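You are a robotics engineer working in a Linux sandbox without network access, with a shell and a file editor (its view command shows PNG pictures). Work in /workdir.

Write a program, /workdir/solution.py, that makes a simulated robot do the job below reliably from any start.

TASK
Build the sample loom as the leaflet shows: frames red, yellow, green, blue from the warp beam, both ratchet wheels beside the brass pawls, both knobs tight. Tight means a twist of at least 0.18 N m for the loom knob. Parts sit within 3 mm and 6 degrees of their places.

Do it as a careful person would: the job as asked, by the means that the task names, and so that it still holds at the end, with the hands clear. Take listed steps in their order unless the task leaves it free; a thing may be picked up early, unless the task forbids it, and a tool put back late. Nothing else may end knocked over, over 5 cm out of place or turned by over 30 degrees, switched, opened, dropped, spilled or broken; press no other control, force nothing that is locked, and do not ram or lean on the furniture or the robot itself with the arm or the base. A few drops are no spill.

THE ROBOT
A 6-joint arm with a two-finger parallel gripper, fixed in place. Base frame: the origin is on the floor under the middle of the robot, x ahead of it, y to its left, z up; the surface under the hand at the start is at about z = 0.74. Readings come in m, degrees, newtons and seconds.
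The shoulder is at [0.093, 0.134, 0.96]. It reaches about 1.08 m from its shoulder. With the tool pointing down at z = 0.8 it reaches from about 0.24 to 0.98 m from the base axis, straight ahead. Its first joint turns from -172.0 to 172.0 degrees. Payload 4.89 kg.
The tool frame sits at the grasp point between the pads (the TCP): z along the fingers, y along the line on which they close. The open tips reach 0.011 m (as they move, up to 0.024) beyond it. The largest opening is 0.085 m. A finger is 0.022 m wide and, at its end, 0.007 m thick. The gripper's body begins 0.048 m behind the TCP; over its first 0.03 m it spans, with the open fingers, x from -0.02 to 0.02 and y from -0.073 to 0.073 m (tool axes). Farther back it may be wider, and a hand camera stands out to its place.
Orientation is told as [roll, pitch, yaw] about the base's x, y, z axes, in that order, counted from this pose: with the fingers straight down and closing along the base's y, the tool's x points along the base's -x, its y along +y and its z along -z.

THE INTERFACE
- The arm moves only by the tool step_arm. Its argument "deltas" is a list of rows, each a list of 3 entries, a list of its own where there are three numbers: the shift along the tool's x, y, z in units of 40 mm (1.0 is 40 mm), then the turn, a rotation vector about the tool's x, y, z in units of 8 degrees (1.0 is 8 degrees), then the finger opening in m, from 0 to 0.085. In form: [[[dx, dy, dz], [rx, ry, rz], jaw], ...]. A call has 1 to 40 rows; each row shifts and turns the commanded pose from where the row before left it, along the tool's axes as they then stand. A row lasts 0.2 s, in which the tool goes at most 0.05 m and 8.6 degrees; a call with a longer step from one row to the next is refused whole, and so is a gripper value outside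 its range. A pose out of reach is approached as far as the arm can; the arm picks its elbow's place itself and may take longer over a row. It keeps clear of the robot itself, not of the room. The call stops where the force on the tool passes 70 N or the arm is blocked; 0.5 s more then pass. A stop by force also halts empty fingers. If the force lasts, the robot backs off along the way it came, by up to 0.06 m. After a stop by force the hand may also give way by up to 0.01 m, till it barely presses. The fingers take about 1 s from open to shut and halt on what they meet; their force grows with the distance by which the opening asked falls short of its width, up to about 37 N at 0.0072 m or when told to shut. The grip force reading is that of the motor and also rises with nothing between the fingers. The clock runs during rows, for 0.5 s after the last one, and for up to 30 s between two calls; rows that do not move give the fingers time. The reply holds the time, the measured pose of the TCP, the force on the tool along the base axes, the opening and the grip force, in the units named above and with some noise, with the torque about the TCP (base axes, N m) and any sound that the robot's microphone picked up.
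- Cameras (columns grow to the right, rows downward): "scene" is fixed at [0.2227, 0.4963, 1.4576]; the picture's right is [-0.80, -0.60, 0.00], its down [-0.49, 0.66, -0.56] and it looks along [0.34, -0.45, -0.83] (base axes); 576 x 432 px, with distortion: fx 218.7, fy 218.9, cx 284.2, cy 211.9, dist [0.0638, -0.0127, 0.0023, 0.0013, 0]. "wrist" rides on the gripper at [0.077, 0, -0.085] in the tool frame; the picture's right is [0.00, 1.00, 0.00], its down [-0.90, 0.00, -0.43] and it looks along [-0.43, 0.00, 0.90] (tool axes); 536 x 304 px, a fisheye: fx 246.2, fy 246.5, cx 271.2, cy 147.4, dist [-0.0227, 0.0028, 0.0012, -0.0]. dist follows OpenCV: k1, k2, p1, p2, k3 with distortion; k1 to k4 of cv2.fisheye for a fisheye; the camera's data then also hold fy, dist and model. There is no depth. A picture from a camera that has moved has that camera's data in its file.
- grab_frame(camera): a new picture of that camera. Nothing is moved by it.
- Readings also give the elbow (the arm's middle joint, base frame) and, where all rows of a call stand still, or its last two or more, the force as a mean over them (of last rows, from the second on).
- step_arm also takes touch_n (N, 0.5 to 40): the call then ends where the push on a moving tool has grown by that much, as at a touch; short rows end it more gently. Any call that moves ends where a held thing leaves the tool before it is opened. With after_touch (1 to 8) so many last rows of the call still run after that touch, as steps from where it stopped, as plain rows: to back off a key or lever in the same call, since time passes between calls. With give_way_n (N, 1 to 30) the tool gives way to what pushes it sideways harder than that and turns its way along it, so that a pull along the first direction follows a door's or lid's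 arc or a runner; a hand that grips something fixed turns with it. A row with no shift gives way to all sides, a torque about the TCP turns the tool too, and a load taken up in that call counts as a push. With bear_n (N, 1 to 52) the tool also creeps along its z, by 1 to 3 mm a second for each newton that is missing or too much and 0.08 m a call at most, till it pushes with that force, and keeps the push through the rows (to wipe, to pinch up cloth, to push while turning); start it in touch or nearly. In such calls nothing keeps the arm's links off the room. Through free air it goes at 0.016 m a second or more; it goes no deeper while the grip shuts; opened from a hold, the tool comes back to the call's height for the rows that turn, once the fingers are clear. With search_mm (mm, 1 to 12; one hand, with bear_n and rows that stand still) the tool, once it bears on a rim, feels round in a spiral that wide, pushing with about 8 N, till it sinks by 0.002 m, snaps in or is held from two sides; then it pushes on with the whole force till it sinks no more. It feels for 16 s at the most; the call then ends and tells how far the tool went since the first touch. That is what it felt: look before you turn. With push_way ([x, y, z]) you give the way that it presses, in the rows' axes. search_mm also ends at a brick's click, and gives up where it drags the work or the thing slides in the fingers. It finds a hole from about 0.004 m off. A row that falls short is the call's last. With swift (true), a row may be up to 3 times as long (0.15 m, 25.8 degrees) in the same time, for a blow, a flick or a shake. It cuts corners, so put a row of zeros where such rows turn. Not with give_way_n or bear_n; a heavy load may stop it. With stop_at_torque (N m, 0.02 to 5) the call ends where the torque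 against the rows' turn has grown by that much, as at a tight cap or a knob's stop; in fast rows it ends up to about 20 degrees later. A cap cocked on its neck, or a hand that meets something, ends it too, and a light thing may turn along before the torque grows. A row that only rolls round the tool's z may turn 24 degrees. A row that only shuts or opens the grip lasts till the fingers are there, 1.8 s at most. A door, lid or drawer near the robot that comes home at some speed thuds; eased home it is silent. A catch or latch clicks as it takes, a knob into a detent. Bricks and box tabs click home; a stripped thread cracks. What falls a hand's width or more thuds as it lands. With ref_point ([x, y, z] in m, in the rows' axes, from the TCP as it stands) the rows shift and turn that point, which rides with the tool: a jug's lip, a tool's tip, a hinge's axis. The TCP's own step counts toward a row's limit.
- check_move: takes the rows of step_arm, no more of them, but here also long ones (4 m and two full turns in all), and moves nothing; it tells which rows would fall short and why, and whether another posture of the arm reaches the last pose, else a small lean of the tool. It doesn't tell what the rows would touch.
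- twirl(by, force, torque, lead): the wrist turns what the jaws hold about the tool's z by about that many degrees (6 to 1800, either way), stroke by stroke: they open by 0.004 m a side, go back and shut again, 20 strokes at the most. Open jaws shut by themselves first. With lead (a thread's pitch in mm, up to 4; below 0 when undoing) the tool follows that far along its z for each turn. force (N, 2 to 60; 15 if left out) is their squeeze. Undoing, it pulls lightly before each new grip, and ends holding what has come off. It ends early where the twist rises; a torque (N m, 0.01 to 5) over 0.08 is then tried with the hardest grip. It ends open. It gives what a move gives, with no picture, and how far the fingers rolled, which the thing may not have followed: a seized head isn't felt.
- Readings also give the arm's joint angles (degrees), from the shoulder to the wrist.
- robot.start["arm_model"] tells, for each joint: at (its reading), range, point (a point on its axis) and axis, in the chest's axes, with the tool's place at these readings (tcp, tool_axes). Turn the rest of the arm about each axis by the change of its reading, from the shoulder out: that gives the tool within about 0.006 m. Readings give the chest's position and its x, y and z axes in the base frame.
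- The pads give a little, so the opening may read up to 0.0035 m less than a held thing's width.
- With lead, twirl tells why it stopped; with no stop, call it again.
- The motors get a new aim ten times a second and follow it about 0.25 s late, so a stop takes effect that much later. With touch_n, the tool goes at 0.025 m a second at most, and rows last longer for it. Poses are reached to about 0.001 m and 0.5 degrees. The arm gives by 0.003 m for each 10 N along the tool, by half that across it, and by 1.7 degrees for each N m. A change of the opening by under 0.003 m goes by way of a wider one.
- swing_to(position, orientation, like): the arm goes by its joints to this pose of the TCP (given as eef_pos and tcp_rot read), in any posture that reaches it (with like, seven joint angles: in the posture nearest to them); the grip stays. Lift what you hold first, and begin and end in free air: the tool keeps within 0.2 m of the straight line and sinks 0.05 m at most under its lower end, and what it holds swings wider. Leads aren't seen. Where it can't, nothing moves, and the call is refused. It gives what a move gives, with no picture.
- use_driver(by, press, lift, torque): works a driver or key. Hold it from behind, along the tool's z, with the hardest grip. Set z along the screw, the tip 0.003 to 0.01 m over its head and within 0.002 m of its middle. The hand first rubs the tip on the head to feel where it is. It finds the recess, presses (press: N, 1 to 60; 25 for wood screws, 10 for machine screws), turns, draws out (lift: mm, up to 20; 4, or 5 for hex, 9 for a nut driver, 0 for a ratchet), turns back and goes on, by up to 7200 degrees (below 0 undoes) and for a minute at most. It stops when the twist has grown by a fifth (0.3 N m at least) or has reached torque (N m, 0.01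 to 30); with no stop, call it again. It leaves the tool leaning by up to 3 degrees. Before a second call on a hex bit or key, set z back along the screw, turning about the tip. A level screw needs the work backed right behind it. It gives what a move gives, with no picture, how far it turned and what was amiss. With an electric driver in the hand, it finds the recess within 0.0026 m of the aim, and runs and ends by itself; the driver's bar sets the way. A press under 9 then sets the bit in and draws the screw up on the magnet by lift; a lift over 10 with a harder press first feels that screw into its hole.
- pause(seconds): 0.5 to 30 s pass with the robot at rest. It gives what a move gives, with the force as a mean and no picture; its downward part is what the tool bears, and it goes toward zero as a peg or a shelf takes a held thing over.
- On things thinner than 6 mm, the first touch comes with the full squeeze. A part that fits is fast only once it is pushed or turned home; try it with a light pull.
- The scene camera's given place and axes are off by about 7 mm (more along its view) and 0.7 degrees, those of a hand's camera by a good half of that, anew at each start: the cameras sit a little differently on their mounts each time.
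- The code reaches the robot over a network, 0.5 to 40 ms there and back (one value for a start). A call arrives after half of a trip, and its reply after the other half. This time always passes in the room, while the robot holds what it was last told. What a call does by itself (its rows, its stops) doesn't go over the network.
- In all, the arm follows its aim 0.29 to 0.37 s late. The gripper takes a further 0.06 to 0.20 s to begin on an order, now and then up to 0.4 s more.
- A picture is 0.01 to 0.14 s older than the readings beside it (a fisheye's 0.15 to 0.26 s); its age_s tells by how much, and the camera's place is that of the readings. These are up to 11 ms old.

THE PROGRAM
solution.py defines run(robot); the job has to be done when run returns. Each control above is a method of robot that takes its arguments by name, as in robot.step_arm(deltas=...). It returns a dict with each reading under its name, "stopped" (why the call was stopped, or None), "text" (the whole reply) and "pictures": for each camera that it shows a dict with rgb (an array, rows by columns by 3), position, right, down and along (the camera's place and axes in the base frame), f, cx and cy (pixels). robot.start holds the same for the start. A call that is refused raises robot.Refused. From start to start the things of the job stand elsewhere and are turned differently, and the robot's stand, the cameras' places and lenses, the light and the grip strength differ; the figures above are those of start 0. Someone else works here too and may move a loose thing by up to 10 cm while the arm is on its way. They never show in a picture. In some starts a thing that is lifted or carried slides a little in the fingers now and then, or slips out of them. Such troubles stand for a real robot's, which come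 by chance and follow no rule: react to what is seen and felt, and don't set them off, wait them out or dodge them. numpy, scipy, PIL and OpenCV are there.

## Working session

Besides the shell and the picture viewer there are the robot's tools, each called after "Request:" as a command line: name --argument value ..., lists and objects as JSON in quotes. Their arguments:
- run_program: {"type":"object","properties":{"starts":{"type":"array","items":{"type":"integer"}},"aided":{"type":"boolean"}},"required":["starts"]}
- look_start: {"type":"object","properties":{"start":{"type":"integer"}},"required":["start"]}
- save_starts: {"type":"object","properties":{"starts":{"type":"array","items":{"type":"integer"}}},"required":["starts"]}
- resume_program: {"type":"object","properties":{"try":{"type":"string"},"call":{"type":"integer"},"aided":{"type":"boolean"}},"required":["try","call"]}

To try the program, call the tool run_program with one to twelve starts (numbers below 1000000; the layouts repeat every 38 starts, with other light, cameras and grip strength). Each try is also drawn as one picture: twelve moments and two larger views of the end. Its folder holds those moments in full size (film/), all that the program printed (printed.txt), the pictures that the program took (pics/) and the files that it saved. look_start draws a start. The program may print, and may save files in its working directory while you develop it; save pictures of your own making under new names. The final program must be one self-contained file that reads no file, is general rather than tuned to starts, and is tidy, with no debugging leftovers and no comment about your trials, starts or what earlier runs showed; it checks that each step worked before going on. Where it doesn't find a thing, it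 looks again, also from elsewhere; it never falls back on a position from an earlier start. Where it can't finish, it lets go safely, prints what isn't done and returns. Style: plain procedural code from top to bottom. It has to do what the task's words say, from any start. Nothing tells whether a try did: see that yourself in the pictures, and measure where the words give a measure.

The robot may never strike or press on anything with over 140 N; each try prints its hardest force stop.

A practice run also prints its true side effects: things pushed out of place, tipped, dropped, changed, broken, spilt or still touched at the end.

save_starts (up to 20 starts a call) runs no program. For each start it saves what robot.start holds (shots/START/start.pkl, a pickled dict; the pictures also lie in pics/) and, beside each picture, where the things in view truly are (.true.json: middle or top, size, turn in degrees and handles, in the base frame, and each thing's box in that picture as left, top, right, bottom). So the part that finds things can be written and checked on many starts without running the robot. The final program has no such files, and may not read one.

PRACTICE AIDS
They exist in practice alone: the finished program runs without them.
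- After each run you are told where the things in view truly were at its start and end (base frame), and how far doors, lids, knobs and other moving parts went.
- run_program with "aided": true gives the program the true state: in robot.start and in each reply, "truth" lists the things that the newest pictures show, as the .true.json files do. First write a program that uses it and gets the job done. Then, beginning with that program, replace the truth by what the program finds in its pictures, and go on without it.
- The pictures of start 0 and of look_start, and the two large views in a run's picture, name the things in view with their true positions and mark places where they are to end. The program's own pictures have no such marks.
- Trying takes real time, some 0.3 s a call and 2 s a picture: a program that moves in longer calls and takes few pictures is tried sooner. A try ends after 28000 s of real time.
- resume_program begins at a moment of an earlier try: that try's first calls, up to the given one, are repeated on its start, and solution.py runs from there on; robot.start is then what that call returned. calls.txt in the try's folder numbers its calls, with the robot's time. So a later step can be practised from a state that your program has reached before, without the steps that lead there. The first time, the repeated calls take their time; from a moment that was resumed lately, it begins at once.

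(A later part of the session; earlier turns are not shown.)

```bash
cd /workdir; for s in 43 0 2 6 9; do echo "##### $s"; grep -a '===\|photo \[\|photo (\|twirl rows' runs/024_start$s/log.txt | awk '/=== trial/,0' | sed -e 's/  */ /g' | cut -c1-150 | grep -a '===\|photo' | head -70 | grep -a -A2 '=== down\|=== trial\|=== free\|=== STUCK\|=== setback' | grep -v '^--' | head -48; done
```

```text
##### 43
=== trial 0.9 [0.87 0.23]
 #66 photo ([0.5, -0.328, 0.916], 110.0, 0)
 #68 photo ([0.5, -0.328, 0.9], 110.0, 0)
=== down [-0.31 -0.71 4.11 0.13 0.19 30.1 ]
#72 photo ([0.501, -0.329, 0.884], 110.0, 0)
#74 photo ([0.501, -0.329, 0.884], -130.0, 0)
=== free False 0.0277
#81 photo ([0.501, -0.328, 0.905], -100.0, 1)
=== trial 1.3 [ 0.53 -1.19]
 #83 photo ([0.501, -0.329, 0.914], 111.0, 1)
 #85 photo ([0.502, -0.329, 0.898], 111.0, 1)
=== down [-0.83 -0.37 4.79 0.26 0.03 29.96]
#91 photo ([0.501, -0.329, 0.885], 111.0, 1)
#93 photo ([0.501, -0.329, 0.884], -128.0, 0)
=== free False 0.0274
#100 photo ([0.501, -0.328, 0.905], 86.0, 3)
=== trial 1.7 [-1.57 -0.65]
 #102 photo ([0.501, -0.328, 0.917], -63.0, 0)
 #104 photo ([0.501, -0.328, 0.901], -64.0, 0)
=== down [-0.47 0.35 3.87 -0.25 0.19 30.26]
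#109 photo ([0.499, -0.329, 0.884], -63.0, 0)
#111 photo ([0.499, -0.329, 0.884], 59.0, 0)
=== free False 0.0272
#118 photo ([0.498, -0.328, 0.906], 90.0, 6)
=== trial 1.1 [ 0.31 -1.06]
 #120 photo ([0.5, -0.329, 0.915], -59.0, 0)
 #122 photo ([0.498, -0.329, 0.899], -59.0, 0)
=== down [-0.34 -0.88 4.33 -0.03 0.05 30.11]
#129 photo ([0.499, -0.329, 0.884], -59.0, 0)
#131 photo ([0.499, -0.328, 0.884], 60.0, 0)
=== free False 0.0273
#138 photo ([0.497, -0.328, 0.905], 81.0, 4)
=== trial 2.1 [-0.68 1.99]
 #140 photo ([0.497, -0.328, 0.916], -60.0, 1)
 #142 photo ([0.498, -0.329, 0.9], -60.0, 1)
=== down [ 0.58 -0.41 4.33 -0.22 0.13 30.09]
#149 photo ([0.498, -0.328, 0.884], -60.0, 0)
#151 photo ([0.498, -0.328, 0.884], 60.0, 0)
=== free False 0.0271
#158 photo ([0.498, -0.327, 0.905], 80.0, 4)
=== trial 1.5 [-0.66 -1.35]
 #160 photo ([0.497, -0.328, 0.916], -60.0, 1)
 #162 photo ([0.496, -0.327, 0.901], -60.0, 1)
=== down [-0.42 0.37 3.94 -0.02 0.01 30.02]
#169 photo ([0.497, -0.328, 0.884], -59.0, 0)
#171 photo ([0.497, -0.328, 0.884], 60.0, 0)
=== free False 0.0274
#178 photo ([0.496, -0.327, 0.906], 80.0, 5)
##### 0
=== trial 0.9 [0.87 0.23]
 #66 photo ([0.553, -0.263, 0.916], -64.0, 1)
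 #68 photo ([0.554, -0.262, 0.899], -64.0, 1)
=== down [ 0.85 -0.28 4.54 0.08 -0.06 -60.19]
#72 photo ([0.554, -0.262, 0.884], -64.0, 0)
#74 photo ([0.554, -0.262, 0.884], 59.0, 0)
=== free False 0.0274
#81 photo ([0.553, -0.261, 0.905], -88.0, 2)
=== trial 1.3 [ 0.53 -1.19]
 #83 photo ([0.553, -0.26, 0.916], 122.0, 0)
 #85 photo ([0.554, -0.26, 0.9], 122.0, 0)
=== down [ -1.51 -1.89 4.14 0.24 -0.36 -60.05]
#92 photo ([0.552, -0.263, 0.885], 122.0, 1)
#94 photo ([0.554, -0.262, 0.884], -118.0, 0)
=== free False 0.0271
#101 photo ([0.554, -0.261, 0.904], 92.0, 1)
=== trial 1.7 [-1.57 -0.65]
 #103 photo ([0.553, -0.261, 0.917], -58.0, 1)
 #105 photo ([0.552, -0.26, 0.9], -58.0, 1)
=== down [ -0.74 1.69 4.74 -0.18 0.15 -59.85]
#110 photo ([0.551, -0.26, 0.885], -58.0, 1)
#112 photo ([0.554, -0.262, 0.884], 76.0, 0)
=== free False 0.0278
#119 photo ([0.554, -0.261, 0.906], -74.0, 1)
=== trial 1.1 [ 0.31 -1.06]
 #121 photo ([0.554, -0.262, 0.913], 137.0, 2)
 #123 photo ([0.554, -0.261, 0.898], 137.0, 2)
=== down [ 0.71 0.12 5.36 -0.07 -0.25 -59.94]
#127 photo ([0.554, -0.262, 0.884], 136.0, 0)
#129 photo ([0.554, -0.262, 0.884], -104.0, 0)
=== free False 0.0281
#136 photo ([0.553, -0.262, 0.905], -75.0, 4)
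=== trial 2.1 [-0.68 1.99]
 #138 photo ([0.552, -0.261, 0.918], 135.0, 1)
 #140 photo ([0.552, -0.261, 0.901], 135.0, 1)
=== down [ 1.75 -0.21 4.7 0.07 -0.11 -59.95]
#147 photo ([0.554, -0.261, 0.884], 133.0, 0)
#149 photo ([0.554, -0.261, 0.884], -108.0, 0)
=== free False 0.0281
#156 photo ([0.552, -0.261, 0.906], -82.0, 6)
=== trial 1.5 [-0.66 -1.35]
 #158 photo ([0.553, -0.262, 0.917], 128.0, 1)
 #160 photo ([0.554, -0.261, 0.901], 128.0, 1)
=== down [ -2.36 1.18 4.49 0.32 -0.05 -59.99]
#164 photo ([0.55, -0.26, 0.885], 128.0, 0)
#166 photo ([0.554, -0.26, 0.884], -118.0, 0)
=== free False 0.027
#173 photo ([0.553, -0.26, 0.905], 91.0, 3)
##### 2
=== trial 0.9 [0.87 0.23]
 #64 photo ([0.584, -0.326, 0.917], -115.0, 2)
 #66 photo ([0.586, -0.328, 0.9], -116.0, 2)
=== down [ 0.83 -0.8 5.62 -0.24 -0.2 89.9 ]
#70 photo ([0.587, -0.33, 0.885], -132.0, 5)
#72 photo ([0.586, -0.33, 0.884], -8.0, 0)
=== free False 0.0274
#79 photo ([0.585, -0.329, 0.904], -147.0, 3)
=== trial 1.3 [ 0.53 -1.19]
 #81 photo ([0.586, -0.327, 0.916], 53.0, 1)
 #83 photo ([0.585, -0.328, 0.9], 53.0, 1)
=== down [ 0.51 1.13 4.03 0.08 -0.32 89.82]
#90 photo ([0.586, -0.329, 0.884], 53.0, 0)
#92 photo ([0.586, -0.329, 0.884], 174.0, 0)
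=== free False 0.0271
#99 photo ([0.585, -0.329, 0.906], -145.0, 4)
=== trial 1.7 [-1.57 -0.65]
 #101 photo ([0.586, -0.328, 0.916], 55.0, 0)
 #103 photo ([0.586, -0.327, 0.9], 55.0, 0)
=== down [ 0.14 1.76 3.76 -0.01 -0.1 89.85]
#108 photo ([0.586, -0.329, 0.884], 55.0, 0)
#110 photo ([0.586, -0.329, 0.884], 175.0, 0)
=== free False 0.0273
#117 photo ([0.586, -0.328, 0.905], -146.0, 4)
=== trial 1.1 [ 0.31 -1.06]
 #119 photo ([0.585, -0.328, 0.915], 55.0, 1)
 #121 photo ([0.585, -0.328, 0.899], 55.0, 1)
=== down [-0.14 0.1 4.88 -0.01 -0.26 89.96]
#127 photo ([0.586, -0.329, 0.885], 54.0, 5)
#129 photo ([0.586, -0.329, 0.884], 175.0, 0)
=== free False 0.0273
#136 photo ([0.585, -0.33, 0.906], 34.0, 5)
=== trial 2.1 [-0.68 1.99]
 #138 photo ([0.585, -0.33, 0.917], -126.0, 1)
 #140 photo ([0.586, -0.328, 0.9], -126.0, 1)
=== down [ 0.5 1.32 4.03 0.12 0.13 89.91]
#145 photo ([0.586, -0.329, 0.884], -126.0, 0)
#147 photo ([0.586, -0.329, 0.884], -6.0, 0)
=== free False 0.0273
#154 photo ([0.584, -0.328, 0.905], -146.0, 4)
=== trial 1.5 [-0.66 -1.35]
 #156 photo ([0.585, -0.329, 0.916], 54.0, 0)
 #158 photo ([0.586, -0.329, 0.901], 54.0, 0)
=== down [ 0.28 1.17 4.37 0.02 -0.26 89.87]
#163 photo ([0.586, -0.329, 0.884], 54.0, 0)
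#165 photo ([0.586, -0.329, 0.884], 175.0, 0)
=== free False 0.0275
#172 photo ([0.585, -0.329, 0.906], -146.0, 5)
##### 6
=== trial 0.9 [0.87 0.23]
 #65 photo ([0.504, -0.378, 0.916], 89.0, 1)
 #67 photo ([0.504, -0.378, 0.899], 89.0, 1)
=== down [ 0.63 -0.57 5.12 -0.19 0.12 0.05]
#71 photo ([0.503, -0.38, 0.885], 90.0, 0)
#73 photo ([0.504, -0.38, 0.884], -149.0, 0)
=== free False 0.0279
#80 photo ([0.504, -0.38, 0.905], 71.0, 1)
=== trial 1.3 [ 0.53 -1.19]
 #82 photo ([0.503, -0.377, 0.918], -89.0, 1)
 #84 photo ([0.502, -0.378, 0.901], -89.0, 1)
=== down [ 1.09 0.1 3.9 0.15 -0.05 0.06]
#88 photo ([0.503, -0.38, 0.885], -87.0, 0)
#90 photo ([0.503, -0.38, 0.884], 34.0, 0)
=== free False 0.0274
#97 photo ([0.503, -0.38, 0.905], -106.0, 1)
=== trial 1.7 [-1.57 -0.65]
 #99 photo ([0.503, -0.379, 0.915], 95.0, 0)
 #101 photo ([0.502, -0.378, 0.9], 94.0, 0)
=== down [-0.44 0.38 4.29 -0.07 -0.06 -0.09]
#105 photo ([0.503, -0.38, 0.884], 101.0, 0)
#107 photo ([0.503, -0.38, 0.884], -139.0, 0)
=== free False 0.0271
#114 photo ([0.504, -0.38, 0.905], -99.0, 1)
=== trial 1.1 [ 0.31 -1.06]
 #116 photo ([0.502, -0.378, 0.915], 101.0, 0)
 #118 photo ([0.502, -0.378, 0.9], 101.0, 0)
=== down [-1.39 -0.51 4.12 -0.06 0.08 0.12]
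#122 photo ([0.501, -0.378, 0.885], 101.0, 0)
#124 photo ([0.502, -0.371, 0.884], -151.0, 58)
=== free True 0.0296
#127 photo ([0.508, -0.372, 0.9], -139.0, 58)
=== trial 2.1 [-0.68 1.99]
 #129 photo ([0.499, -0.37, 0.915], -79.0, 58)
 #131 photo ([0.5, -0.37, 0.898], -79.0, 58)
=== setback it does not go in as it is held
=== trial 1.5 [-0.66 -1.35]
 #134 photo ([0.5, -0.371, 0.915], -79.0, 58)
 #136 photo ([0.5, -0.371, 0.9], -79.0, 58)
=== setback it does not go in as it is held
=== trial 0.5 [ 0.17 -0.47]
 #139 photo ([0.5, -0.37, 0.915], -78.0, 58)
 #141 photo ([0.5, -0.37, 0.899], -78.0, 58)
=== down [-0.28 -0.84 4.82 0.04 0.18 0.03]
#148 photo ([0.499, -0.371, 0.884], -79.0, 58)
=== free True 0.0
=== trial 1.9 [-1.4 -1.28]
 #171 photo ([0.504, -0.381, 0.915], 17.0, 0)
##### 9
=== trial 0.9 [0.87 0.23]
 #65 photo ([0.442, -0.41, 0.914], 20.0, 1)
 #67 photo ([0.443, -0.411, 0.899], 20.0, 1)
=== down [ 0.54 -0.88 4.82 0.23 0.09 -89.98]
#74 photo ([0.442, -0.409, 0.884], 15.0, 0)
#76 photo ([0.442, -0.409, 0.884], 133.0, 0)
=== free False 0.0272
#83 photo ([0.441, -0.409, 0.905], 163.0, 3)
=== trial 1.3 [ 0.53 -1.19]
 #85 photo ([0.441, -0.407, 0.917], 13.0, 1)
 #87 photo ([0.441, -0.408, 0.9], 13.0, 1)
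=== down [ -0.21 -1.16 3.93 -0.04 0.11 -89.76]
#93 photo ([0.441, -0.406, 0.885], 13.0, 1)
#95 photo ([0.441, -0.407, 0.884], 132.0, 0)
=== free False 0.0273
#102 photo ([0.441, -0.407, 0.906], -18.0, 1)
=== trial 1.7 [-1.57 -0.65]
 #104 photo ([0.441, -0.407, 0.918], -168.0, 2)
 #106 photo ([0.44, -0.405, 0.902], -168.0, 2)
=== down [ -0.16 1.13 3.63 0.37 -0.36 -90.21]
#113 photo ([0.441, -0.407, 0.884], -169.0, 0)
#115 photo ([0.441, -0.407, 0.884], -48.0, 0)
=== free False 0.0272
#122 photo ([0.441, -0.406, 0.905], -18.0, 0)
=== trial 1.1 [ 0.31 -1.06]
 #124 photo ([0.441, -0.408, 0.917], -168.0, 0)
 #126 photo ([0.442, -0.407, 0.9], -168.0, 0)
=== down [ 0.03 0.41 3.19 -0.05 0.04 -89.78]
#131 photo ([0.441, -0.407, 0.884], -169.0, 0)
#133 photo ([0.44, -0.406, 0.884], -49.0, 0)
=== free False 0.0271
#140 photo ([0.44, -0.406, 0.905], 161.0, 0)
=== trial 2.1 [-0.68 1.99]
 #142 photo ([0.439, -0.407, 0.918], 11.0, 1)
 #144 photo ([0.44, -0.405, 0.902], 11.0, 1)
=== down [ 2. 0.43 3.79 0.15 -0.07 -89.85]
#148 photo ([0.438, -0.407, 0.884], 11.0, 0)
#150 photo ([0.438, -0.407, 0.884], 131.0, 0)
=== free False 0.0268
#157 photo ([0.438, -0.407, 0.905], 161.0, 1)
=== trial 1.5 [-0.66 -1.35]
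 #159 photo ([0.439, -0.405, 0.916], 11.0, 0)
 #161 photo ([0.438, -0.404, 0.9], 11.0, 0)
=== down [ -0.2 0.08 4.88 0.13 0.2 -89.78]
#166 photo ([0.438, -0.406, 0.886], 10.0, 4)
#168 photo ([0.438, -0.406, 0.884], 130.0, 0)
=== free False 0.0275
#175 photo ([0.439, -0.407, 0.906], 160.0, 1)
```

```bash
cd /workdir; awk '/^ *#114 /,/^ *#128 /' runs/024_start6/log.txt | sed -e 's/  */ /g' | cut -c1-330; echo; echo ------; awk '/^ *#97 /,/^ *#108 /' runs/024_start6/log.txt | sed -e 's/  */ /g' | cut -c1-330
```

```text
#114 photo ([0.504, -0.38, 0.905], -99.0, 1)
grip q 0.78 [-1.11 0.92 22.72 -0.04 -0.3 -0.01] truth d [-1.03 1.29 -1.94] dyaw 104.2 tilt 1
=== trial 1.1 [ 0.31 -1.06]
> put_in first knob
 > travel
 #115 step_arm rows 23 {} t 337.8 p [ 501.6 -377.9 935.6] r [-0.1, 0.1, -64.7] F [0.5, -0.3, 0.6] T [-0.03, 0.03, 0.01] gap 27.1 26.3 
 #116 photo ([0.502, -0.378, 0.915], 101.0, 0)
 loom q 0.72 [ 458.13 -318.69 739.99] yaw -154.73 tilt 0.0 truth d [ 1.12 -0.69 -0.01] dyaw 0.3 tilt 0
 #117 step_arm rows 3 {} t 339.3 p [ 501.8 -378.2 920.9] r [-0.1, 0.1, -64.6] F [0.3, 0.0, 0.6] T [-0.02, 0.02, 0.0] gap 27.1 26.5 
 #118 photo ([0.502, -0.378, 0.9], 101.0, 0)
 grip q 0.46 [-1.01 0.91 22.59 -0.05 -0.02 -0.01] truth d [ 0.56 -0.48 -1.65] dyaw 104.4 tilt 0
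 loom q 0.75 [ 458.19 -318.65 739.99] yaw -154.71 tilt 0.0 truth d [ 1.19 -0.65 -0.01] dyaw 0.3 tilt 0
 #119 step_arm rows 3 {} t 341.4 p [ 501.7 -378.2 911.8] r [-0.1, 0.1, -64.6] F [-0.9, 0.3, 0.4] T [0.02, 0.0, 0.01] gap 27.1 27.3 
 settled [-0.45 0.07 0.58 0.06 0.08 -0.12]
 #120 step_arm rows 10 {'touch_n': 3.5} t 343.7 p [ 500.7 -378.5 905.4] r [-0.1, 0.1, -64.6] F [-0.9, -0.5, 1.7] T [0.0, -0.03, -0.02] gap 27.1 26.7 stopped in row 9: the force on the tool changed by as much as was asked; the commanded pose now lies on the row's line, as far along as the tool got
 #121 step_arm rows 4 {'touch_n': 3.5} t 344.9 p [ 501.1 -377.6 905.5] r [-0.1, 0.1, -64.6] F [0.1, -1.0, -0.5] T [0.01, -0.01, 0.01] gap 27.1 26.8 stopped in row 3: the force on the tool changed by as much as was asked; the commanded pose now lies on the row's line, as far along as the tool got
=== down [-1.39 -0.51 4.12 -0.06 0.08 0.12]
#122 photo ([0.501, -0.378, 0.885], 101.0, 0)
#123 twirl rows 0 {'by': 240, 'force': 15, 'torque': 0.26, 'lead': 1.0} t 363.8 p [ 502.1 -377.6 906.4] r [-0.1, -0.2, -124.9] F [-0.1, 0.4, -1.1] T [-0.01, 0.0, 0.02] gap 41.3 0.0 mean force: [0.12, 0.09, 0.4] joint angles: [-53.7, 18.9, 0.0, 104.2, 123.0, 90.2, 71.2] fingers rolled: 240.0 strokes: 3
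#124 photo ([0.502, -0.371, 0.884], -151.0, 58)
#125 step_arm rows 1 {} t 365.1 p [ 502.1 -377.6 906.5] r [-0.1, -0.2, -124.9] F [-0.4, -0.4, -0.2] T [-0.01, -0.03, 0.02] gap 29.6 26.5 
#126 step_arm rows 15 {'touch_n': 5} t 368.8 p [ 502.7 -378.2 922.1] r [-0.1, -0.2, -124.9] F [0.1, -0.1, -0.7] T [0.0, -0.01, 0.03] gap 29.6 27.0 
=== free True 0.0296
#127 photo ([0.508, -0.372, 0.9], -139.0, 58)
grip q 0.17 [-1.01 0.91 22.59 -0.05 -0.02 -0.01] truth d [-5.85 -7.1 -0.24] dyaw -75.8 tilt 58
=== trial 2.1 [-0.68 1.99]
> put_in first knob
 > travel
 #128 step_arm rows 10 {} t 371.9 p [ 501.7 -377.9 937.2] r [0.0, 0.2, -64.8] F [0.4, 0.8, 0.0] T [0.01, -0.03, 0.01] gap 29.6 26.4 

------
#97 photo ([0.503, -0.38, 0.905], -106.0, 1)
grip q 0.78 [-1.34 0.99 21.59 -0.04 -0.48 -0.01] truth d [-0.7 1.49 -1.39] dyaw 111.3 tilt 1
=== trial 1.7 [-1.57 -0.65]
> put_in first knob
 > travel
 #98 step_arm rows 23 {} t 274.5 p [ 502.8 -378.6 935. ] r [0.1, 0.3, -64.5] F [0.4, 0.1, 0.4] T [0.02, -0.01, -0.01] gap 27.4 26.8 
 #99 photo ([0.503, -0.379, 0.915], 95.0, 0)
 loom q 0.73 [ 457.93 -318.42 739.99] yaw -154.74 tilt 0.0 truth d [ 0.92 -0.42 -0.01] dyaw 0.3 tilt 0
 #100 step_arm rows 3 {} t 276.0 p [ 501.5 -378.1 920.2] r [0.1, 0.3, -65.0] F [0.1, 0.5, -0.6] T [-0.01, 0.0, 0.01] gap 27.4 26.6 
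 #101 photo ([0.502, -0.378, 0.9], 94.0, 0)
 grip q 0.55 [-1.53 0.88 21.82 -0.04 0.03 -0.01] truth d [ 0.41 -0.49 -1.67] dyaw 111.0 tilt 0
 loom q 0.73 [ 458.21 -318.45 739.99] yaw -154.81 tilt 0.0 truth d [ 1.21 -0.45 -0.01] dyaw 0.2 tilt 0
 #102 step_arm rows 3 {} t 277.9 p [ 502.8 -376.8 911.2] r [0.1, 0.3, -65.0] F [0.6, -0.6, 0.8] T [0.02, 0.0, 0.04] gap 27.4 27.1 
 settled [ 0.19 -0.11 0.41 -0.13 0.34 0.19]
 #103 step_arm rows 10 {'touch_n': 3.5} t 280.1 p [ 502. -377.4 904.9] r [0.0, -0.1, -65.0] F [-0.2, 1.4, 1.4] T [-0.03, 0.0, 0.02] gap 27.6 26.3 stopped in row 8: the force on the tool changed by as much as was asked; the commanded pose now lies on the row's line, as far along as the tool got
 #104 step_arm rows 4 {'touch_n': 3.5} t 281.1 p [ 502. -377.4 904.9] r [-0.1, -0.1, -64.9] F [0.0, -0.4, -0.6] T [-0.01, -0.01, 0.04] gap 27.6 27.2 stopped in row 3: the force on the tool changed by as much as was asked; the commanded pose now lies on the row's line, as far along as the tool got
=== down [-0.44 0.38 4.29 -0.07 -0.06 -0.09]
#105 photo ([0.503, -0.38, 0.884], 101.0, 0)
#106 twirl rows 0 {'by': 240, 'force': 15, 'torque': 0.26, 'lead': 1.0} t 300.0 p [ 502.8 -380.8 904.1] r [0.0, 0.1, -124.8] F [-0.1, -0.1, -0.5] T [-0.03, -0.01, 0.0] gap 41.2 0.0 mean force: [-0.12, -0.14, -0.1] joint angles: [-54.0, 19.3, 0.0, 103.9, 123.2, 89.9, 70.8] fingers rolled: 240.0 strokes: 3
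#107 photo ([0.503, -0.38, 0.884], -139.0, 0)
#108 step_arm rows 1 {} t 301.3 p [ 502.8 -380.8 904.2] r [0.0, 0.1, -124.9] F [-0.3, 0.0, -0.2] T [0.0, -0.01, -0.02] gap 27.1 27.0 
```

```bash
cd /workdir; grep -a -n 'twirl rows' runs/023_start43/log.txt | head -3 | cut -c1-60; n=$(grep -a -n 'twirl rows' runs/023_start43/log.txt | head -1 | cut -d: -f1); sed -n "$((n-22)),$((n+22))p" runs/023_start43/log.txt | sed -e 's/  */ /g' | cut -c1-330
```

```text
627: #323 twirl rows 0 {'by': 720, 'force': 15, 'torque': 0.
629: #325 twirl rows 0 {'by': 720, 'force': 15, 'torque': 0.
631: #327 twirl rows 0 {'by': 720, 'force': 15, 'torque': 0.
 #309 step_arm rows 12 {'touch_n': 3.5} t 577.0 p [ 271.8 -514.3 775. ] r [-0.2, 0.2, -108.5] F [-0.5, 0.3, 0.0] T [0.03, -0.01, -0.02] gap 47.4 0.1 
 #310 step_arm rows 1 {} t 578.5 p [ 271.8 -514.3 775.1] r [-0.2, 0.2, -108.0] F [0.1, -0.3, 0.3] T [0.02, 0.04, -0.02] gap 27.9 39.4 
 #311 photo
 grip q 0.62 [-0.37 0.19 18.61 -0.03 -0.7 0. ] truth d [-0.85 -0.36 -1.81] dyaw -55.0 tilt 1
 #312 step_arm rows 7 {'touch_n': 10} t 580.7 p [ 271.8 -514.3 805. ] r [-0.2, 0.2, -108.0] F [-0.2, -0.5, -1.2] T [0.0, -0.04, -0.03] gap 27.9 38.9 
> put_in first knob
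 > travel
 #313 step_arm rows 21 {} t 586.0 p [ 500.7 -329.1 934.8] r [0.1, 0.8, -45.4] F [0.4, -1.2, 0.3] T [-0.01, 0.0, -0.01] gap 27.9 38.2 
 #314 photo ([0.5, -0.329, 0.918], -80.0, 1)
 loom q 0.73 [ 535.17 -396.81 739.99] yaw 14.64 tilt 0.0 truth d [ 0.15 2.19 -0.01] dyaw -0.4 tilt 0
 #315 step_arm rows 3 {} t 587.6 p [ 500.6 -329.4 917.5] r [0.1, 0.8, -45.4] F [0.6, 0.4, 0.2] T [0.01, 0.0, -0.01] gap 27.9 38.4 
 #316 photo ([0.5, -0.329, 0.9], -80.0, 1)
 grip q 0.75 [-0.59 0.65 18.65 -0.08 0.66 -0. ] truth d [ 1.1 0.07 -1.39] dyaw -55.3 tilt 1
 loom q 0.71 [ 534.6 -396.51 739.99] yaw 14.60 tilt 0.0 truth d [-0.41 2.49 -0.01] dyaw -0.4 tilt 0
 #317 step_arm rows 3 {} t 589.4 p [ 500.1 -328.9 908.2] r [-0.1, -1.0, -45.4] F [-0.4, -0.5, -0.3] T [0.04, -0.04, -0.01] gap 27.9 38.9 
 #318 step_arm rows 2 {} t 590.4 p [ 500. -327.7 908.2] r [-0.1, -1.0, -45.4] F [0.6, 0.1, -0.2] T [0.0, -0.02, 0.01] gap 27.9 39.0 
 #319 step_arm rows 2 {} t 591.5 p [ 499.9 -327.8 908.2] r [-0.1, -1.0, -45.4] F [0.1, -0.4, 0.6] T [0.02, -0.01, 0.02] gap 27.9 38.7 
 #320 step_arm rows 2 {} t 592.5 p [ 500. -328.8 908.2] r [-0.1, -1.0, -45.4] F [0.0, 0.6, -0.1] T [-0.01, 0.0, -0.01] gap 27.9 39.1 
 settled [-0.06 -0.47 0.22 0.03 -0.33 0. ]
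 #321 step_arm rows 10 {'touch_n': 3.5} t 594.3 p [ 501.1 -329.1 902.3] r [0.3, -0.8, -45.4] F [0.1, -0.7, -1.6] T [0.01, -0.03, -0.01] gap 27.9 38.8 stopped in row 7: the force on the tool changed by as much as was asked; the commanded pose now lies on the row's line, as far along as the tool got
 #322 step_arm rows 5 {'touch_n': 3.5} t 595.3 p [ 501. -328.7 901.3] r [-0.1, -0.7, -45.4] F [0.8, 0.9, -3.3] T [0.02, 0.04, 0.0] gap 27.9 38.8 stopped in row 2: the force on the tool changed by as much as was asked; the commanded pose now lies on the row's line, as far along as the tool got
> tighten first knob
 #323 twirl rows 0 {'by': 720, 'force': 15, 'torque': 0.26, 'lead': 1.0} t 646.4 p [ 501.4 -327.9 906.2] r [-0.2, -0.5, -45.6] F [-0.4, 1.3, -0.5] T [0.03, -0.03, 0.03] gap 41.8 0.0 mean force: [0.17, -0.22, -0.13] joint angles: [-50.6, 14.9, 0.0, 109.9, 125.2, 90.2, -5.1] fingers rolled: 720.0 strokes: 6
 #324 step_arm rows 2 {} t 647.4 p [ 501.4 -328.9 906. ] r [0.1, 0.0, -45.6] F [-0.5, -0.8, 0.7] T [0.01, 0.04, -0.03] gap 41.8 0.2 
 #325 twirl rows 0 {'by': 720, 'force': 15, 'torque': 0.26, 'lead': 1.0} t 700.0 p [ 501. -328.4 906.8] r [0.4, 0.0, -45.8] F [0.1, 0.1, 0.1] T [0.0, -0.02, 0.03] gap 41.8 0.0 mean force: [0.03, 0.23, -0.05] joint angles: [-51.0, 15.0, 0.0, 109.5, 124.4, 89.6, -5.2] fingers rolled: 720.0 strokes: 6
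 #326 step_arm rows 2 {} t 701.0 p [ 502.1 -327.9 906.6] r [0.1, -0.4, -45.8] F [-0.1, 0.5, -0.3] T [0.0, 0.0, -0.03] gap 41.8 0.1 
 #327 twirl rows 0 {'by': 720, 'force': 15, 'torque': 0.26, 'lead': 1.0} t 753.5 p [ 500.6 -328. 908.1] r [0.3, -0.7, -45.8] F [0.1, 0.6, 0.3] T [-0.02, -0.01, 0.0] gap 41.3 0.0 mean force: [0.1, 0.05, -0.16] joint angles: [-50.9, 14.5, 0.0, 110.1, 125.3, 89.6, -5.1] fingers rolled: 720.0 strokes: 6
 #328 step_arm rows 2 {} t 754.6 p [ 502.2 -329. 908.2] r [0.1, 0.0, -45.8] F [0.2, -0.3, -0.1] T [-0.01, 0.01, 0.03] gap 41.3 0.1 
 #329 twirl rows 0 {'by': 720, 'force': 15, 'torque': 0.26, 'lead': 1.0} t 807.1 p [ 501.7 -329. 909.5] r [-0.7, -0.2, -46.6] F [1.2, -0.1, 0.3] T [0.0, -0.01, 0.02] gap 41.3 0.0 mean force: [0.02, -0.01, -0.02] joint angles: [-50.5, 14.9, 0.0, 109.2, 124.4, 90.7, -3.9] fingers rolled: 720.0 strokes: 6
 #330 step_arm rows 2 {} t 808.1 p [ 501.6 -329.1 909.5] r [0.0, -0.1, -46.6] F [-0.4, 0.8, -0.3] T [0.0, -0.02, -0.02] gap 41.3 0.1 
 #331 twirl rows 0 {'by': 720, 'force': 15, 'torque': 0.26, 'lead': 1.0} t 809.8 p [ 501. -328.3 911.7] r [0.0, 0.0, -46.6] F [-0.1, 0.0, -0.3] T [0.02, 0.01, -0.01] gap 0.0 21.9 the force on the tool passed its limit at 70 N (the readings are from after the stop); the commanded pose is now the measured one mean force: [-2.4, 0.
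 #332 step_arm rows 2 {} t 810.8 p [ 501.9 -328.1 911.8] r [0.0, -0.1, -46.6] F [0.5, 0.2, -0.5] T [0.02, -0.03, 0.02] gap 0.0 22.1 
 #333 twirl rows 0 {'by': 720, 'force': 15, 'torque': 0.26, 'lead': 1.0} t 812.9 p [ 501.9 -328.1 911.8] r [0.0, -0.1, -46.6] F [-0.4, 0.5, -0.3] T [-0.03, 0.0, 0.01] gap 0.0 22.4 the jaws are shut, and hold nothing mean force: [0.05, 0.04, -0.03] joint angles: [-50.7, 14.6, 0.0, 109.0, 123.7, 90.0, -4.1] stops so far: 1, the ha
 #334 step_arm rows 2 {} t 814.0 p [ 502.1 -329.3 912. ] r [0.0, -0.1, -46.6] F [-0.5, -0.4, 0.2] T [-0.02, 0.02, -0.04] gap 0.0 22.3 
> let_go first knob
 #335 step_arm rows 1 {} t 815.4 p [ 502.1 -329.3 912. ] r [0.0, -0.1, -46.6] F [0.1, 0.3, 0.2] T [0.02, 0.02, -0.02] gap 36.8 0.1 
 #336 step_arm rows 9 {} t 817.8 p [ 501.9 -328.6 982.4] r [0.0, -0.1, -46.6] F [-0.4, -0.5, 0.2] T [0.03, 0.03, 0.02] gap 36.8 0.1 
> locate first knob
 #337 step_arm rows 1 {} t 819.4 p [ 501.9 -328.7 982.4] r [0.0, -0.1, -46.6] F [0.2, -0.1, -0.5] T [-0.01, -0.03, -0.01] gap 85.0 0.0 
 > plan_grasp first knob
 grasp [ 0. 0. 19.93 -0. -0. 0. ] open 47 direct True turns 0
 > travel
 #338 step_arm rows 5 {} t 821.1 p [ 573.1 -306.9 1044.3] r [-0.1, 0.9, -54.2] F [-0.2, 0.2, -0.2] T [0.0, 0.0, -0.03] gap 85.0 0.0 
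 #339 photo ([0.501, -0.329, 0.879], -64.0, 0)
 > travel
```

```bash
cd /workdir; ls runs/023_start43 | grep -v '^p0' ; cat runs/023_start43/printed.txt | head -40; sed -n '/#339 photo/,$p' runs/023_start43/log.txt | grep -v '> travel\|> plan_grasp' | sed -e 's/  */ /g' | cut -c1-220 | head -60; grep -a -h 'twirl rows' runs/023_start4[178]/log.txt | sed -e 's/  */ /g' | cut -c1-260 | head -30
```

```text
calls.txt
end.pkl
film
film.png
log.txt
pics
printed.txt
solution.py
first knob: it does not sit right
first knob: it does not sit right
first knob: it does not sit right
first knob: it does not sit right
Stopped: the first knob could not be put in.
Not done: first knob, second knob.
 #339 photo ([0.501, -0.329, 0.879], -64.0, 0)
 #340 step_arm rows 5 {} t 822.8 p [ 503.6 -330.5 984.8] r [-0.1, 0.6, -54.7] F [-0.5, -0.3, -0.4] T [0.01, -0.02, -0.01] gap 85.0 0.0 
 #341 photo ([0.501, -0.329, 0.879], -64.0, 0)
 judge 2 q 0.66 [ 501. -328.79 877.59] yaw 6.10 tilt 0.0 truth d [-0. 0.21 -1.41] dyaw -19.9 tilt 0
 judge 2 q 0.66 [ 500.99 -328.79 877.54] yaw 32.60 tilt 0.0 truth d [-0.01 0.21 -1.46] dyaw 6.6 tilt 0
 judge 2 q 0.55 [ 502.1 -330.26 879.25] yaw 145.00 tilt 51.1 truth d [ 1.1 -1.26 0.25] dyaw 119.0 tilt 0
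 judge 1 q 0.65 [ 502.01 -330. 874.28] yaw -52.74 tilt 0.0 truth d [ 1.01 -1. -4.72] dyaw -78.7 tilt 0
 grasp [ -0. -0. 19.93 -0. -0. -60. ] open 47 direct True turns 0
< locate cpu 9s
HOME [ -0.01 0.42 -1.19 0.01 0.01 -98.51] truth d [-0.49 -0.66 0.21] tilt 0
#342 step_arm rows 8 {} t 833.9 p [ 500.4 -329.8 930.3] r [0.1, 0.2, -53.7] F [0.1, -0.1, -0.3] T [0.05, 0.01, 0.04] gap 47.8 0.1 
settled [-0.39 -1.04 -0.78 -0.1 0.2 -0.2 ]
#343 photo ([0.501, -0.329, 0.879], -64.0, 0)
judge 1 q 0.55 [ 501.31 -329.73 876.76] yaw -138.72 tilt 0.0 truth d [ 0.31 -0.73 -2.24] dyaw -164.7 tilt 0
#344 step_arm rows 12 {'touch_n': 3.5} t 837.2 p [ 501.3 -329.2 896.9] r [0.1, 0.2, -53.7] F [0.0, 0.2, 0.7] T [-0.01, -0.02, 0.0] gap 47.8 0.0 
#345 step_arm rows 1 {} t 838.6 p [ 501.3 -329.2 897. ] r [0.1, 0.2, -53.7] F [-0.3, -0.4, 0.1] T [0.01, -0.02, -0.03] gap 27.6 39.0 
#346 photo ([0.501, -0.329, 0.879], -64.0, 1)
grip q 0.64 [ 0.16 0.48 18.72 -0.03 0.92 0. ] truth d [ 0.18 0.41 -1.03] dyaw -79.8 tilt 1
#347 step_arm rows 8 {'touch_n': 5} t 840.2 p [ 501.3 -329.2 897. ] r [0.1, 0.2, -53.7] F [0.4, -0.3, 0.8] T [0.02, 0.01, -0.06] gap 27.6 38.9 stopped in row 4: the force on the tool changed by as much as was asked; the 
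#348 step_arm rows 8 {'touch_n': 5} t 841.5 p [ 501.3 -329.2 897. ] r [0.1, 0.2, -53.7] F [0.6, -0.7, -0.1] T [-0.03, -0.01, -0.01] gap 27.6 38.8 stopped in row 4: the force on the tool changed by as much as was asked; t
> tighten first knob
 #349 twirl rows 0 {'by': 720, 'force': 15, 'torque': 0.26, 'lead': 1.0} t 893.1 p [ 501.4 -328.7 897.3] r [-0.1, 0.1, -53.8] F [-0.1, -0.1, 0.3] T [0.01, 0.0, -0.01] gap 41.4 0.1 mean force: [0.03, -0.02, 0.07] joint an
 #350 step_arm rows 2 {} t 894.1 p [ 501.4 -328.7 897.3] r [-0.1, 0.1, -53.8] F [0.1, 0.3, 0.3] T [-0.03, 0.01, 0.02] gap 41.4 0.0 
 #351 twirl rows 0 {'by': 720, 'force': 15, 'torque': 0.26, 'lead': 1.0} t 946.9 p [ 501.1 -329.3 898.4] r [-0.4, 0.3, -54.2] F [0.0, 0.5, 0.4] T [0.04, 0.04, 0.01] gap 41.4 0.0 mean force: [-0.14, -0.05, 0.05] joint ang
 #352 step_arm rows 2 {} t 948.0 p [ 500.9 -328.3 898.3] r [0.0, 0.1, -54.2] F [0.1, 0.5, 0.5] T [0.01, 0.0, 0.02] gap 41.4 0.1 
 #353 twirl rows 0 {'by': 720, 'force': 15, 'torque': 0.26, 'lead': 1.0} t 1000.2 p [ 500.6 -328.9 898.8] r [-0.4, -0.3, -54.4] F [0.8, 0.1, -1.4] T [0.0, 0.01, 0.01] gap 41.4 0.0 mean force: [-0.06, 0.22, 0.33] joint an
 #354 step_arm rows 2 {} t 1001.2 p [ 501.7 -327.6 898.7] r [-0.4, -0.3, -54.4] F [-0.4, 0.7, -0.6] T [0.0, -0.04, 0.01] gap 41.4 0.1 
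 #355 twirl rows 0 {'by': 720, 'force': 15, 'torque': 0.26, 'lead': 1.0} t 1053.8 p [ 500.9 -327.9 900.3] r [-0.4, -0.4, -54.4] F [0.0, -0.2, 0.7] T [0.02, 0.01, -0.01] gap 41.4 0.0 mean force: [-0.06, -0.11, 0.14] joint
 #356 step_arm rows 2 {} t 1054.8 p [ 500.9 -328.9 900.4] r [-0.2, 0.0, -54.4] F [-0.4, -0.8, 0.1] T [0.0, -0.01, 0.0] gap 41.4 0.1 
 #357 twirl rows 0 {'by': 720, 'force': 15, 'torque': 0.26, 'lead': 1.0} t 1106.9 p [ 501.1 -329.1 901.9] r [-0.5, -0.4, -54.5] F [0.3, 0.2, 0.4] T [0.01, -0.04, 0.01] gap 41.4 0.0 mean force: [0.03, 0.09, 0.08] joint an
 #358 step_arm rows 2 {} t 1107.9 p [ 501.1 -329.2 901.9] r [-0.2, 0.1, -54.5] F [1.0, 0.3, -0.4] T [-0.05, 0.01, -0.01] gap 41.4 0.1 
 #359 twirl rows 0 {'by': 720, 'force': 15, 'torque': 0.26, 'lead': 1.0} t 1160.7 p [ 501.3 -329.2 901.5] r [0.0, 0.8, -54.8] F [0.5, 0.8, 0.2] T [-0.02, -0.02, -0.01] gap 41.4 0.1 mean force: [-0.01, 0.03, -0.14] joint 
 #360 step_arm rows 2 {} t 1161.8 p [ 502.4 -328.4 902.5] r [0.2, 0.0, -54.9] F [0.7, -0.3, 0.3] T [-0.01, -0.04, 0.01] gap 41.4 0.1 
> let_go first knob
 #361 step_arm rows 1 {} t 1163.2 p [ 502.4 -328.4 902.5] r [0.2, 0.0, -54.9] F [-0.4, 0.6, -0.6] T [-0.02, 0.0, 0.02] gap 37.2 0.0 
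 #362 step_arm rows 9 {} t 1165.6 p [ 502.9 -327.7 971.5] r [0.2, 0.0, -54.9] F [0.1, -0.3, -0.5] T [0.01, -0.02, -0.01] gap 37.2 0.1 
> locate first knob
 #363 step_arm rows 1 {} t 1167.2 p [ 502.9 -327.7 971.5] r [0.2, 0.1, -54.9] F [-0.3, -0.3, 0.1] T [0.05, 0.0, -0.01] gap 85.4 0.0 
 grasp [ 0. -0. 19.93 -0. -0. -0. ] open 47 direct True turns 0
 #364 step_arm rows 5 {} t 1168.9 p [ 575.3 -323.1 1033.1] r [-0.2, 1.2, -68.8] F [0.6, 0.4, 0.3] T [-0.01, -0.02, 0.01] gap 85.4 0.0 
 #365 photo ([0.501, -0.329, 0.879], -70.0, 0)
 #366 step_arm rows 5 {} t 1170.6 p [ 503. -329.7 973.4] r [-0.2, 1.1, -68.8] F [-0.6, -0.1, 0.0] T [0.03, 0.01, 0.0] gap 85.4 0.2 
 #367 photo ([0.501, -0.329, 0.879], -70.0, 0)
 judge 2 q 0.64 [ 501.41 -328.97 877.4 ] yaw 70.22 tilt 0.0 truth d [ 0.41 0.03 -1.6 ] dyaw 50.2 tilt 0
 judge 2 q 0.64 [ 501.38 -329.01 877.22] yaw 100.69 tilt 0.0 truth d [ 0.38 -0.01 -1.78] dyaw 80.7 tilt 0
 judge 1 q 0.61 [ 501.86 -329.91 874.75] yaw -160.09 tilt 0.0 truth d [ 0.86 -0.91 -4.25] dyaw 179.9 tilt 0
 grasp [ -0. 0. 19.93 0. -0. 180. ] open 47 direct True turns 0
< locate cpu 9s
HOME [-0.32 0.11 -1.57 0.01 -0. -3.92] truth d [-0.49 -0.66 0.21] tilt 0
 #368 step_arm rows 4 {} t 1181.1 p [ 501.5 -329.8 956.4] r [0.2, 0.0, -79.3] F [-0.8, 0.1, 0.2] T [0.01, 0.05, 0.02] gap 47.3 0.1 
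#369 step_arm rows 5 {} t 1182.7 p [ 501.5 -329.7 929.8] r [0.2, 0.0, -79.3] F [0.1, -0.8, -0.6] T [-0.02, -0.01, -0.02] gap 47.3 0.0 
settled [-0.7 0.06 -0.66 -0.2 0. -0.01]
#370 photo ([0.501, -0.329, 0.879], -70.0, 0)
judge 1 q 0.55 [ 501.76 -329.74 876.48] yaw 26.91 tilt 0.0 truth d [ 0.76 -0.74 -2.52] dyaw 6.9 tilt 0
#371 step_arm rows 12 {'touch_n': 3.5} t 1186.0 p [ 501.9 -329.5 896.9] r [0.2, 0.0, -79.3] F [-0.2, 0.0, -0.1] T [-0.04, -0.01, -0.01] gap 47.3 0.0 
#372 step_arm rows 1 {} t 1187.4 p [ 501.9 -329.5 897. ] r [-0.2, 0.0, -79.3] F [0.1, -0.1, 1.3] T [-0.01, 0.0, 0.0] gap 27.5 38.1 
#373 photo ([0.502, -0.329, 0.879], -69.0, 0)
grip q 0.62 [ 0.74 0.37 18.38 -1.94 -0.02 -179.99] truth d [-0.46 0.21 -0.74] dyaw 79.7 tilt 0
#374 step_arm rows 8 {'touch_n': 5} t 1189.1 p [ 501.9 -329.4 897. ] r [-0.2, 0.0, -79.3] F [0.2, -0.7, 0.6] T [0.0, 0.03, -0.01] gap 27.5 38.8 stopped in row 5: the force on the tool changed by as much as was asked; the
#375 step_arm rows 8 {'touch_n': 5} t 1190.4 p [ 501.9 -329.4 897. ] r [-0.2, 0.0, -79.3] F [-0.6, 0.3, 0.4] T [0.0, -0.03, 0.0] gap 27.5 38.4 stopped in row 4: the force on the tool changed by as much as was asked; the 
 #337 twirl rows 0 {'by': 720, 'force': 15, 'torque': 0.26, 'lead': 1.0} t 721.0 p [ 578. -236.2 901.4] r [0.3, -1.9, -34.2] F [0.1, 0.3, 0.6] T [-0.01, 0.02, -0.01] gap 41.5 0.1 mean force: [0.0, -0.05, -0.17] joint angles: [-38.3, 17.1, 0.0, 108.1, 127.1, 89
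 #339 twirl rows 0 {'by': 720, 'force': 15, 'torque': 0.26, 'lead': 1.0} t 774.4 p [ 578.4 -236.7 900.4] r [0.9, 0.4, -34.1] F [0.2, 0.8, -0.8] T [0.0, 0.01, 0.03] gap 41.6 0.1 mean force: [0.65, 0.01, -0.17] joint angles: [-38.5, 18.0, 0.0, 106.3, 123.8, 89.1
 #341 twirl rows 0 {'by': 720, 'force': 15, 'torque': 0.26, 'lead': 1.0} t 823.7 p [ 577.7 -236.2 899.4] r [0.3, 0.4, -58.7] F [0.4, 0.7, -0.3] T [-0.02, -0.03, 0.0] gap 41.6 0.1 the twist at the wrist rose to the torque asked for mean force: [-0.06, 0.19, 0.0
 #342 twirl rows 0 {'by': 60, 'force': 15, 'torque': 0.26, 'lead': 1.0} t 836.0 p [ 578.1 -236.6 899.5] r [0.1, 0.4, -60.7] F [-0.9, -0.3, -0.4] T [0.0, 0.03, 0.02] gap 41.6 0.1 the twist at the wrist rose to the torque asked for mean force: [0.17, 0.01, 0.08]
 #364 twirl rows 0 {'by': 720, 'force': 15, 'torque': 0.26, 'lead': 1.0} t 929.0 p [ 495. -358.5 901.7] r [-0.3, -0.7, -63.6] F [0.6, -0.3, 0.7] T [-0.02, -0.01, 0.02] gap 41.9 0.1 mean force: [-0.18, 0.09, -0.02] joint angles: [-53.1, 16.9, 0.0, 108.0, 125.6,
 #366 twirl rows 0 {'by': 720, 'force': 15, 'torque': 0.26, 'lead': 1.0} t 983.1 p [ 494.9 -359.2 901.5] r [0.8, -0.6, -63.2] F [0.6, 0.4, -0.3] T [0.0, 0.0, 0.01] gap 41.9 0.2 mean force: [0.0, -0.1, -0.08] joint angles: [-53.6, 16.8, 0.0, 108.2, 125.7, 89.3,
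 #368 twirl rows 0 {'by': 720, 'force': 15, 'torque': 0.26, 'lead': 1.0} t 1033.8 p [ 495.2 -359.1 899.9] r [0.5, 0.1, -29.5] F [-0.5, -0.2, -0.2] T [-0.01, 0.01, -0.01] gap 41.9 0.1 the twist at the wrist rose to the torque asked for mean force: [0.21, 0.01, 
 #369 twirl rows 0 {'by': 60, 'force': 15, 'torque': 0.26, 'lead': 1.0} t 1046.0 p [ 495.1 -359. 899.8] r [0.3, 0.1, -31.2] F [-0.9, 0.0, 0.1] T [0.0, 0.02, -0.02] gap 41.9 0.1 the twist at the wrist rose to the torque asked for mean force: [0.05, 0.07, 0.01] 
 #387 twirl rows 0 {'by': 720, 'force': 15, 'torque': 0.26, 'lead': 1.0} t 870.5 p [ 442.2 -409.2 902.5] r [-0.5, -1.2, -62.9] F [-0.9, 0.1, 0.3] T [0.01, 0.01, 0.01] gap 41.3 0.1 mean force: [0.16, -0.13, 0.05] joint angles: [-60.5, 16.3, 0.0, 108.9, 126.3, 9
 #389 twirl rows 0 {'by': 720, 'force': 15, 'torque': 0.26, 'lead': 1.0} t 925.1 p [ 442. -408.8 901.9] r [0.0, 0.1, -62.7] F [0.5, 0.0, -0.8] T [0.0, 0.02, -0.01] gap 41.3 0.1 mean force: [0.08, -0.12, 0.1] joint angles: [-60.8, 16.6, 0.0, 108.1, 124.6, 90.0,
 #391 twirl rows 0 {'by': 720, 'force': 15, 'torque': 0.26, 'lead': 1.0} t 976.1 p [ 442. -408.9 901.3] r [0.4, 0.3, -27.8] F [0.3, -0.1, 0.6] T [0.03, 0.01, 0.05] gap 41.3 0.0 the twist at the wrist rose to the torque asked for mean force: [-0.15, -0.09, 0.07
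 #392 twirl rows 0 {'by': 60, 'force': 15, 'torque': 0.26, 'lead': 1.0} t 988.5 p [ 442. -408.8 901.4] r [0.3, 0.2, -30.8] F [-0.3, 0.0, -0.4] T [-0.04, -0.01, 0.0] gap 41.3 0.2 the twist at the wrist rose to the torque asked for mean force: [-0.12, -0.09, 0.1
 #414 twirl rows 0 {'by': 720, 'force': 15, 'torque': 0.26, 'lead': 1.0} t 1083.4 p [ 573.9 -341.6 900. ] r [-0.1, -0.7, -33.7] F [0.3, 0.2, -0.4] T [-0.02, 0.01, 0.0] gap 40.0 0.2 mean force: [0.05, -0.13, 0.07] joint angles: [-46.2, 23.3, 0.0, 99.0, 123.0, 8
 #416 twirl rows 0 {'by': 720, 'force': 15, 'torque': 0.26, 'lead': 1.0} t 1137.0 p [ 574.3 -342.1 898.3] r [0.5, -0.6, -33.4] F [0.0, 0.5, 1.1] T [-0.01, 0.0, -0.01] gap 41.3 0.1 mean force: [0.13, 0.03, 0.0] joint angles: [-46.4, 23.5, 0.0, 98.9, 122.9, 89.3
 #418 twirl rows 0 {'by': 720, 'force': 15, 'torque': 0.26, 'lead': 1.0} t 1187.7 p [ 574.3 -342.1 898.1] r [0.3, 0.6, -56.0] F [0.4, -0.3, -0.4] T [0.01, 0.01, 0.0] gap 41.3 0.1 the twist at the wrist rose to the torque asked for mean force: [-0.2, 0.08, -0.0
 #419 twirl rows 0 {'by': 60, 'force': 15, 'torque': 0.26, 'lead': 1.0} t 1200.2 p [ 574.4 -342.2 898.2] r [0.1, 0.6, -58.3] F [-0.1, 0.1, -0.2] T [0.0, 0.0, -0.01] gap 41.3 0.1 the twist at the wrist rose to the torque asked for mean force: [0.01, -0.08, -0.0
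 #320 twirl rows 0 {'by': 720, 'force': 15, 'torque': 0.26, 'lead': 1.0} t 656.4 p [ 604.5 -477.6 898.9] r [-0.4, -0.8, -58.7] F [-0.1, -1.3, 0.2] T [-0.01, -0.01, 0.02] gap 41.2 0.0 mean force: [0.02, -0.05, -0.16] joint angles: [-51.7, 36.4, 0.0, 78.1, 115.3
 #322 twirl rows 0 {'by': 720, 'force': 15, 'torque': 0.26, 'lead': 1.0} t 711.2 p [ 604.8 -477.9 897.3] r [-0.4, -1.0, -58.3] F [-0.2, -0.6, -0.6] T [-0.01, -0.04, 0.04] gap 41.2 0.0 mean force: [-0.02, -0.04, 0.11] joint angles: [-51.8, 36.5, 0.0, 78.2, 115.
 #324 twirl rows 0 {'by': 720, 'force': 15, 'torque': 0.26, 'lead': 1.0} t 763.1 p [ 604.5 -477.8 896.8] r [0.1, -0.4, -37.6] F [-0.2, -0.8, 0.3] T [0.03, -0.01, 0.03] gap 41.2 0.0 the twist at the wrist rose to the torque asked for mean force: [-0.1, -0.08, 0
 #325 twirl rows 0 {'by': 60, 'force': 15, 'torque': 0.26, 'lead': 1.0} t 775.6 p [ 604.6 -477.8 896.8] r [0.0, -0.4, -39.6] F [-0.1, 0.1, 0.6] T [-0.01, 0.01, -0.02] gap 41.2 0.0 the twist at the wrist rose to the torque asked for mean force: [0.14, -0.14, 0.
 #347 twirl rows 0 {'by': 720, 'force': 15, 'torque': 0.26, 'lead': 1.0} t 871.2 p [ 530.1 -350.1 902.5] r [0.2, -2.2, -59.8] F [0.5, -0.1, -0.8] T [0.03, 0.0, 0.02] gap 40.9 0.1 mean force: [0.12, -0.05, -0.2] joint angles: [-49.8, 19.0, 0.0, 105.4, 126.6, 90
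 #349 twirl rows 0 {'by': 720, 'force': 15, 'torque': 0.26, 'lead': 1.0} t 926.6 p [ 530.4 -350.5 901. ] r [-0.6, 0.6, -59.8] F [0.7, 0.1, -0.4] T [0.0, 0.0, 0.0] gap 40.9 0.0 mean force: [0.19, -0.04, -0.05] joint angles: [-49.7, 20.2, 0.0, 103.1, 122.6, 90.4
 #351 twirl rows 0 {'by': 720, 'force': 15, 'torque': 0.26, 'lead': 1.0} t 978.2 p [ 530. -350.2 899. ] r [-0.2, 0.1, -22.6] F [0.1, 0.8, -0.5] T [0.0, -0.03, -0.01] gap 40.9 0.1 the twist at the wrist rose to the torque asked for mean force: [0.13, 0.14, 0.01
 #352 twirl rows 0 {'by': 60, 'force': 15, 'torque': 0.26, 'lead': 1.0} t 990.7 p [ 529.9 -350.2 899. ] r [0.0, 0.1, -25.4] F [0.4, 0.3, 0.7] T [-0.04, -0.05, -0.01] gap 40.9 0.1 the twist at the wrist rose to the torque asked for mean force: [-0.14, -0.06, -0
```

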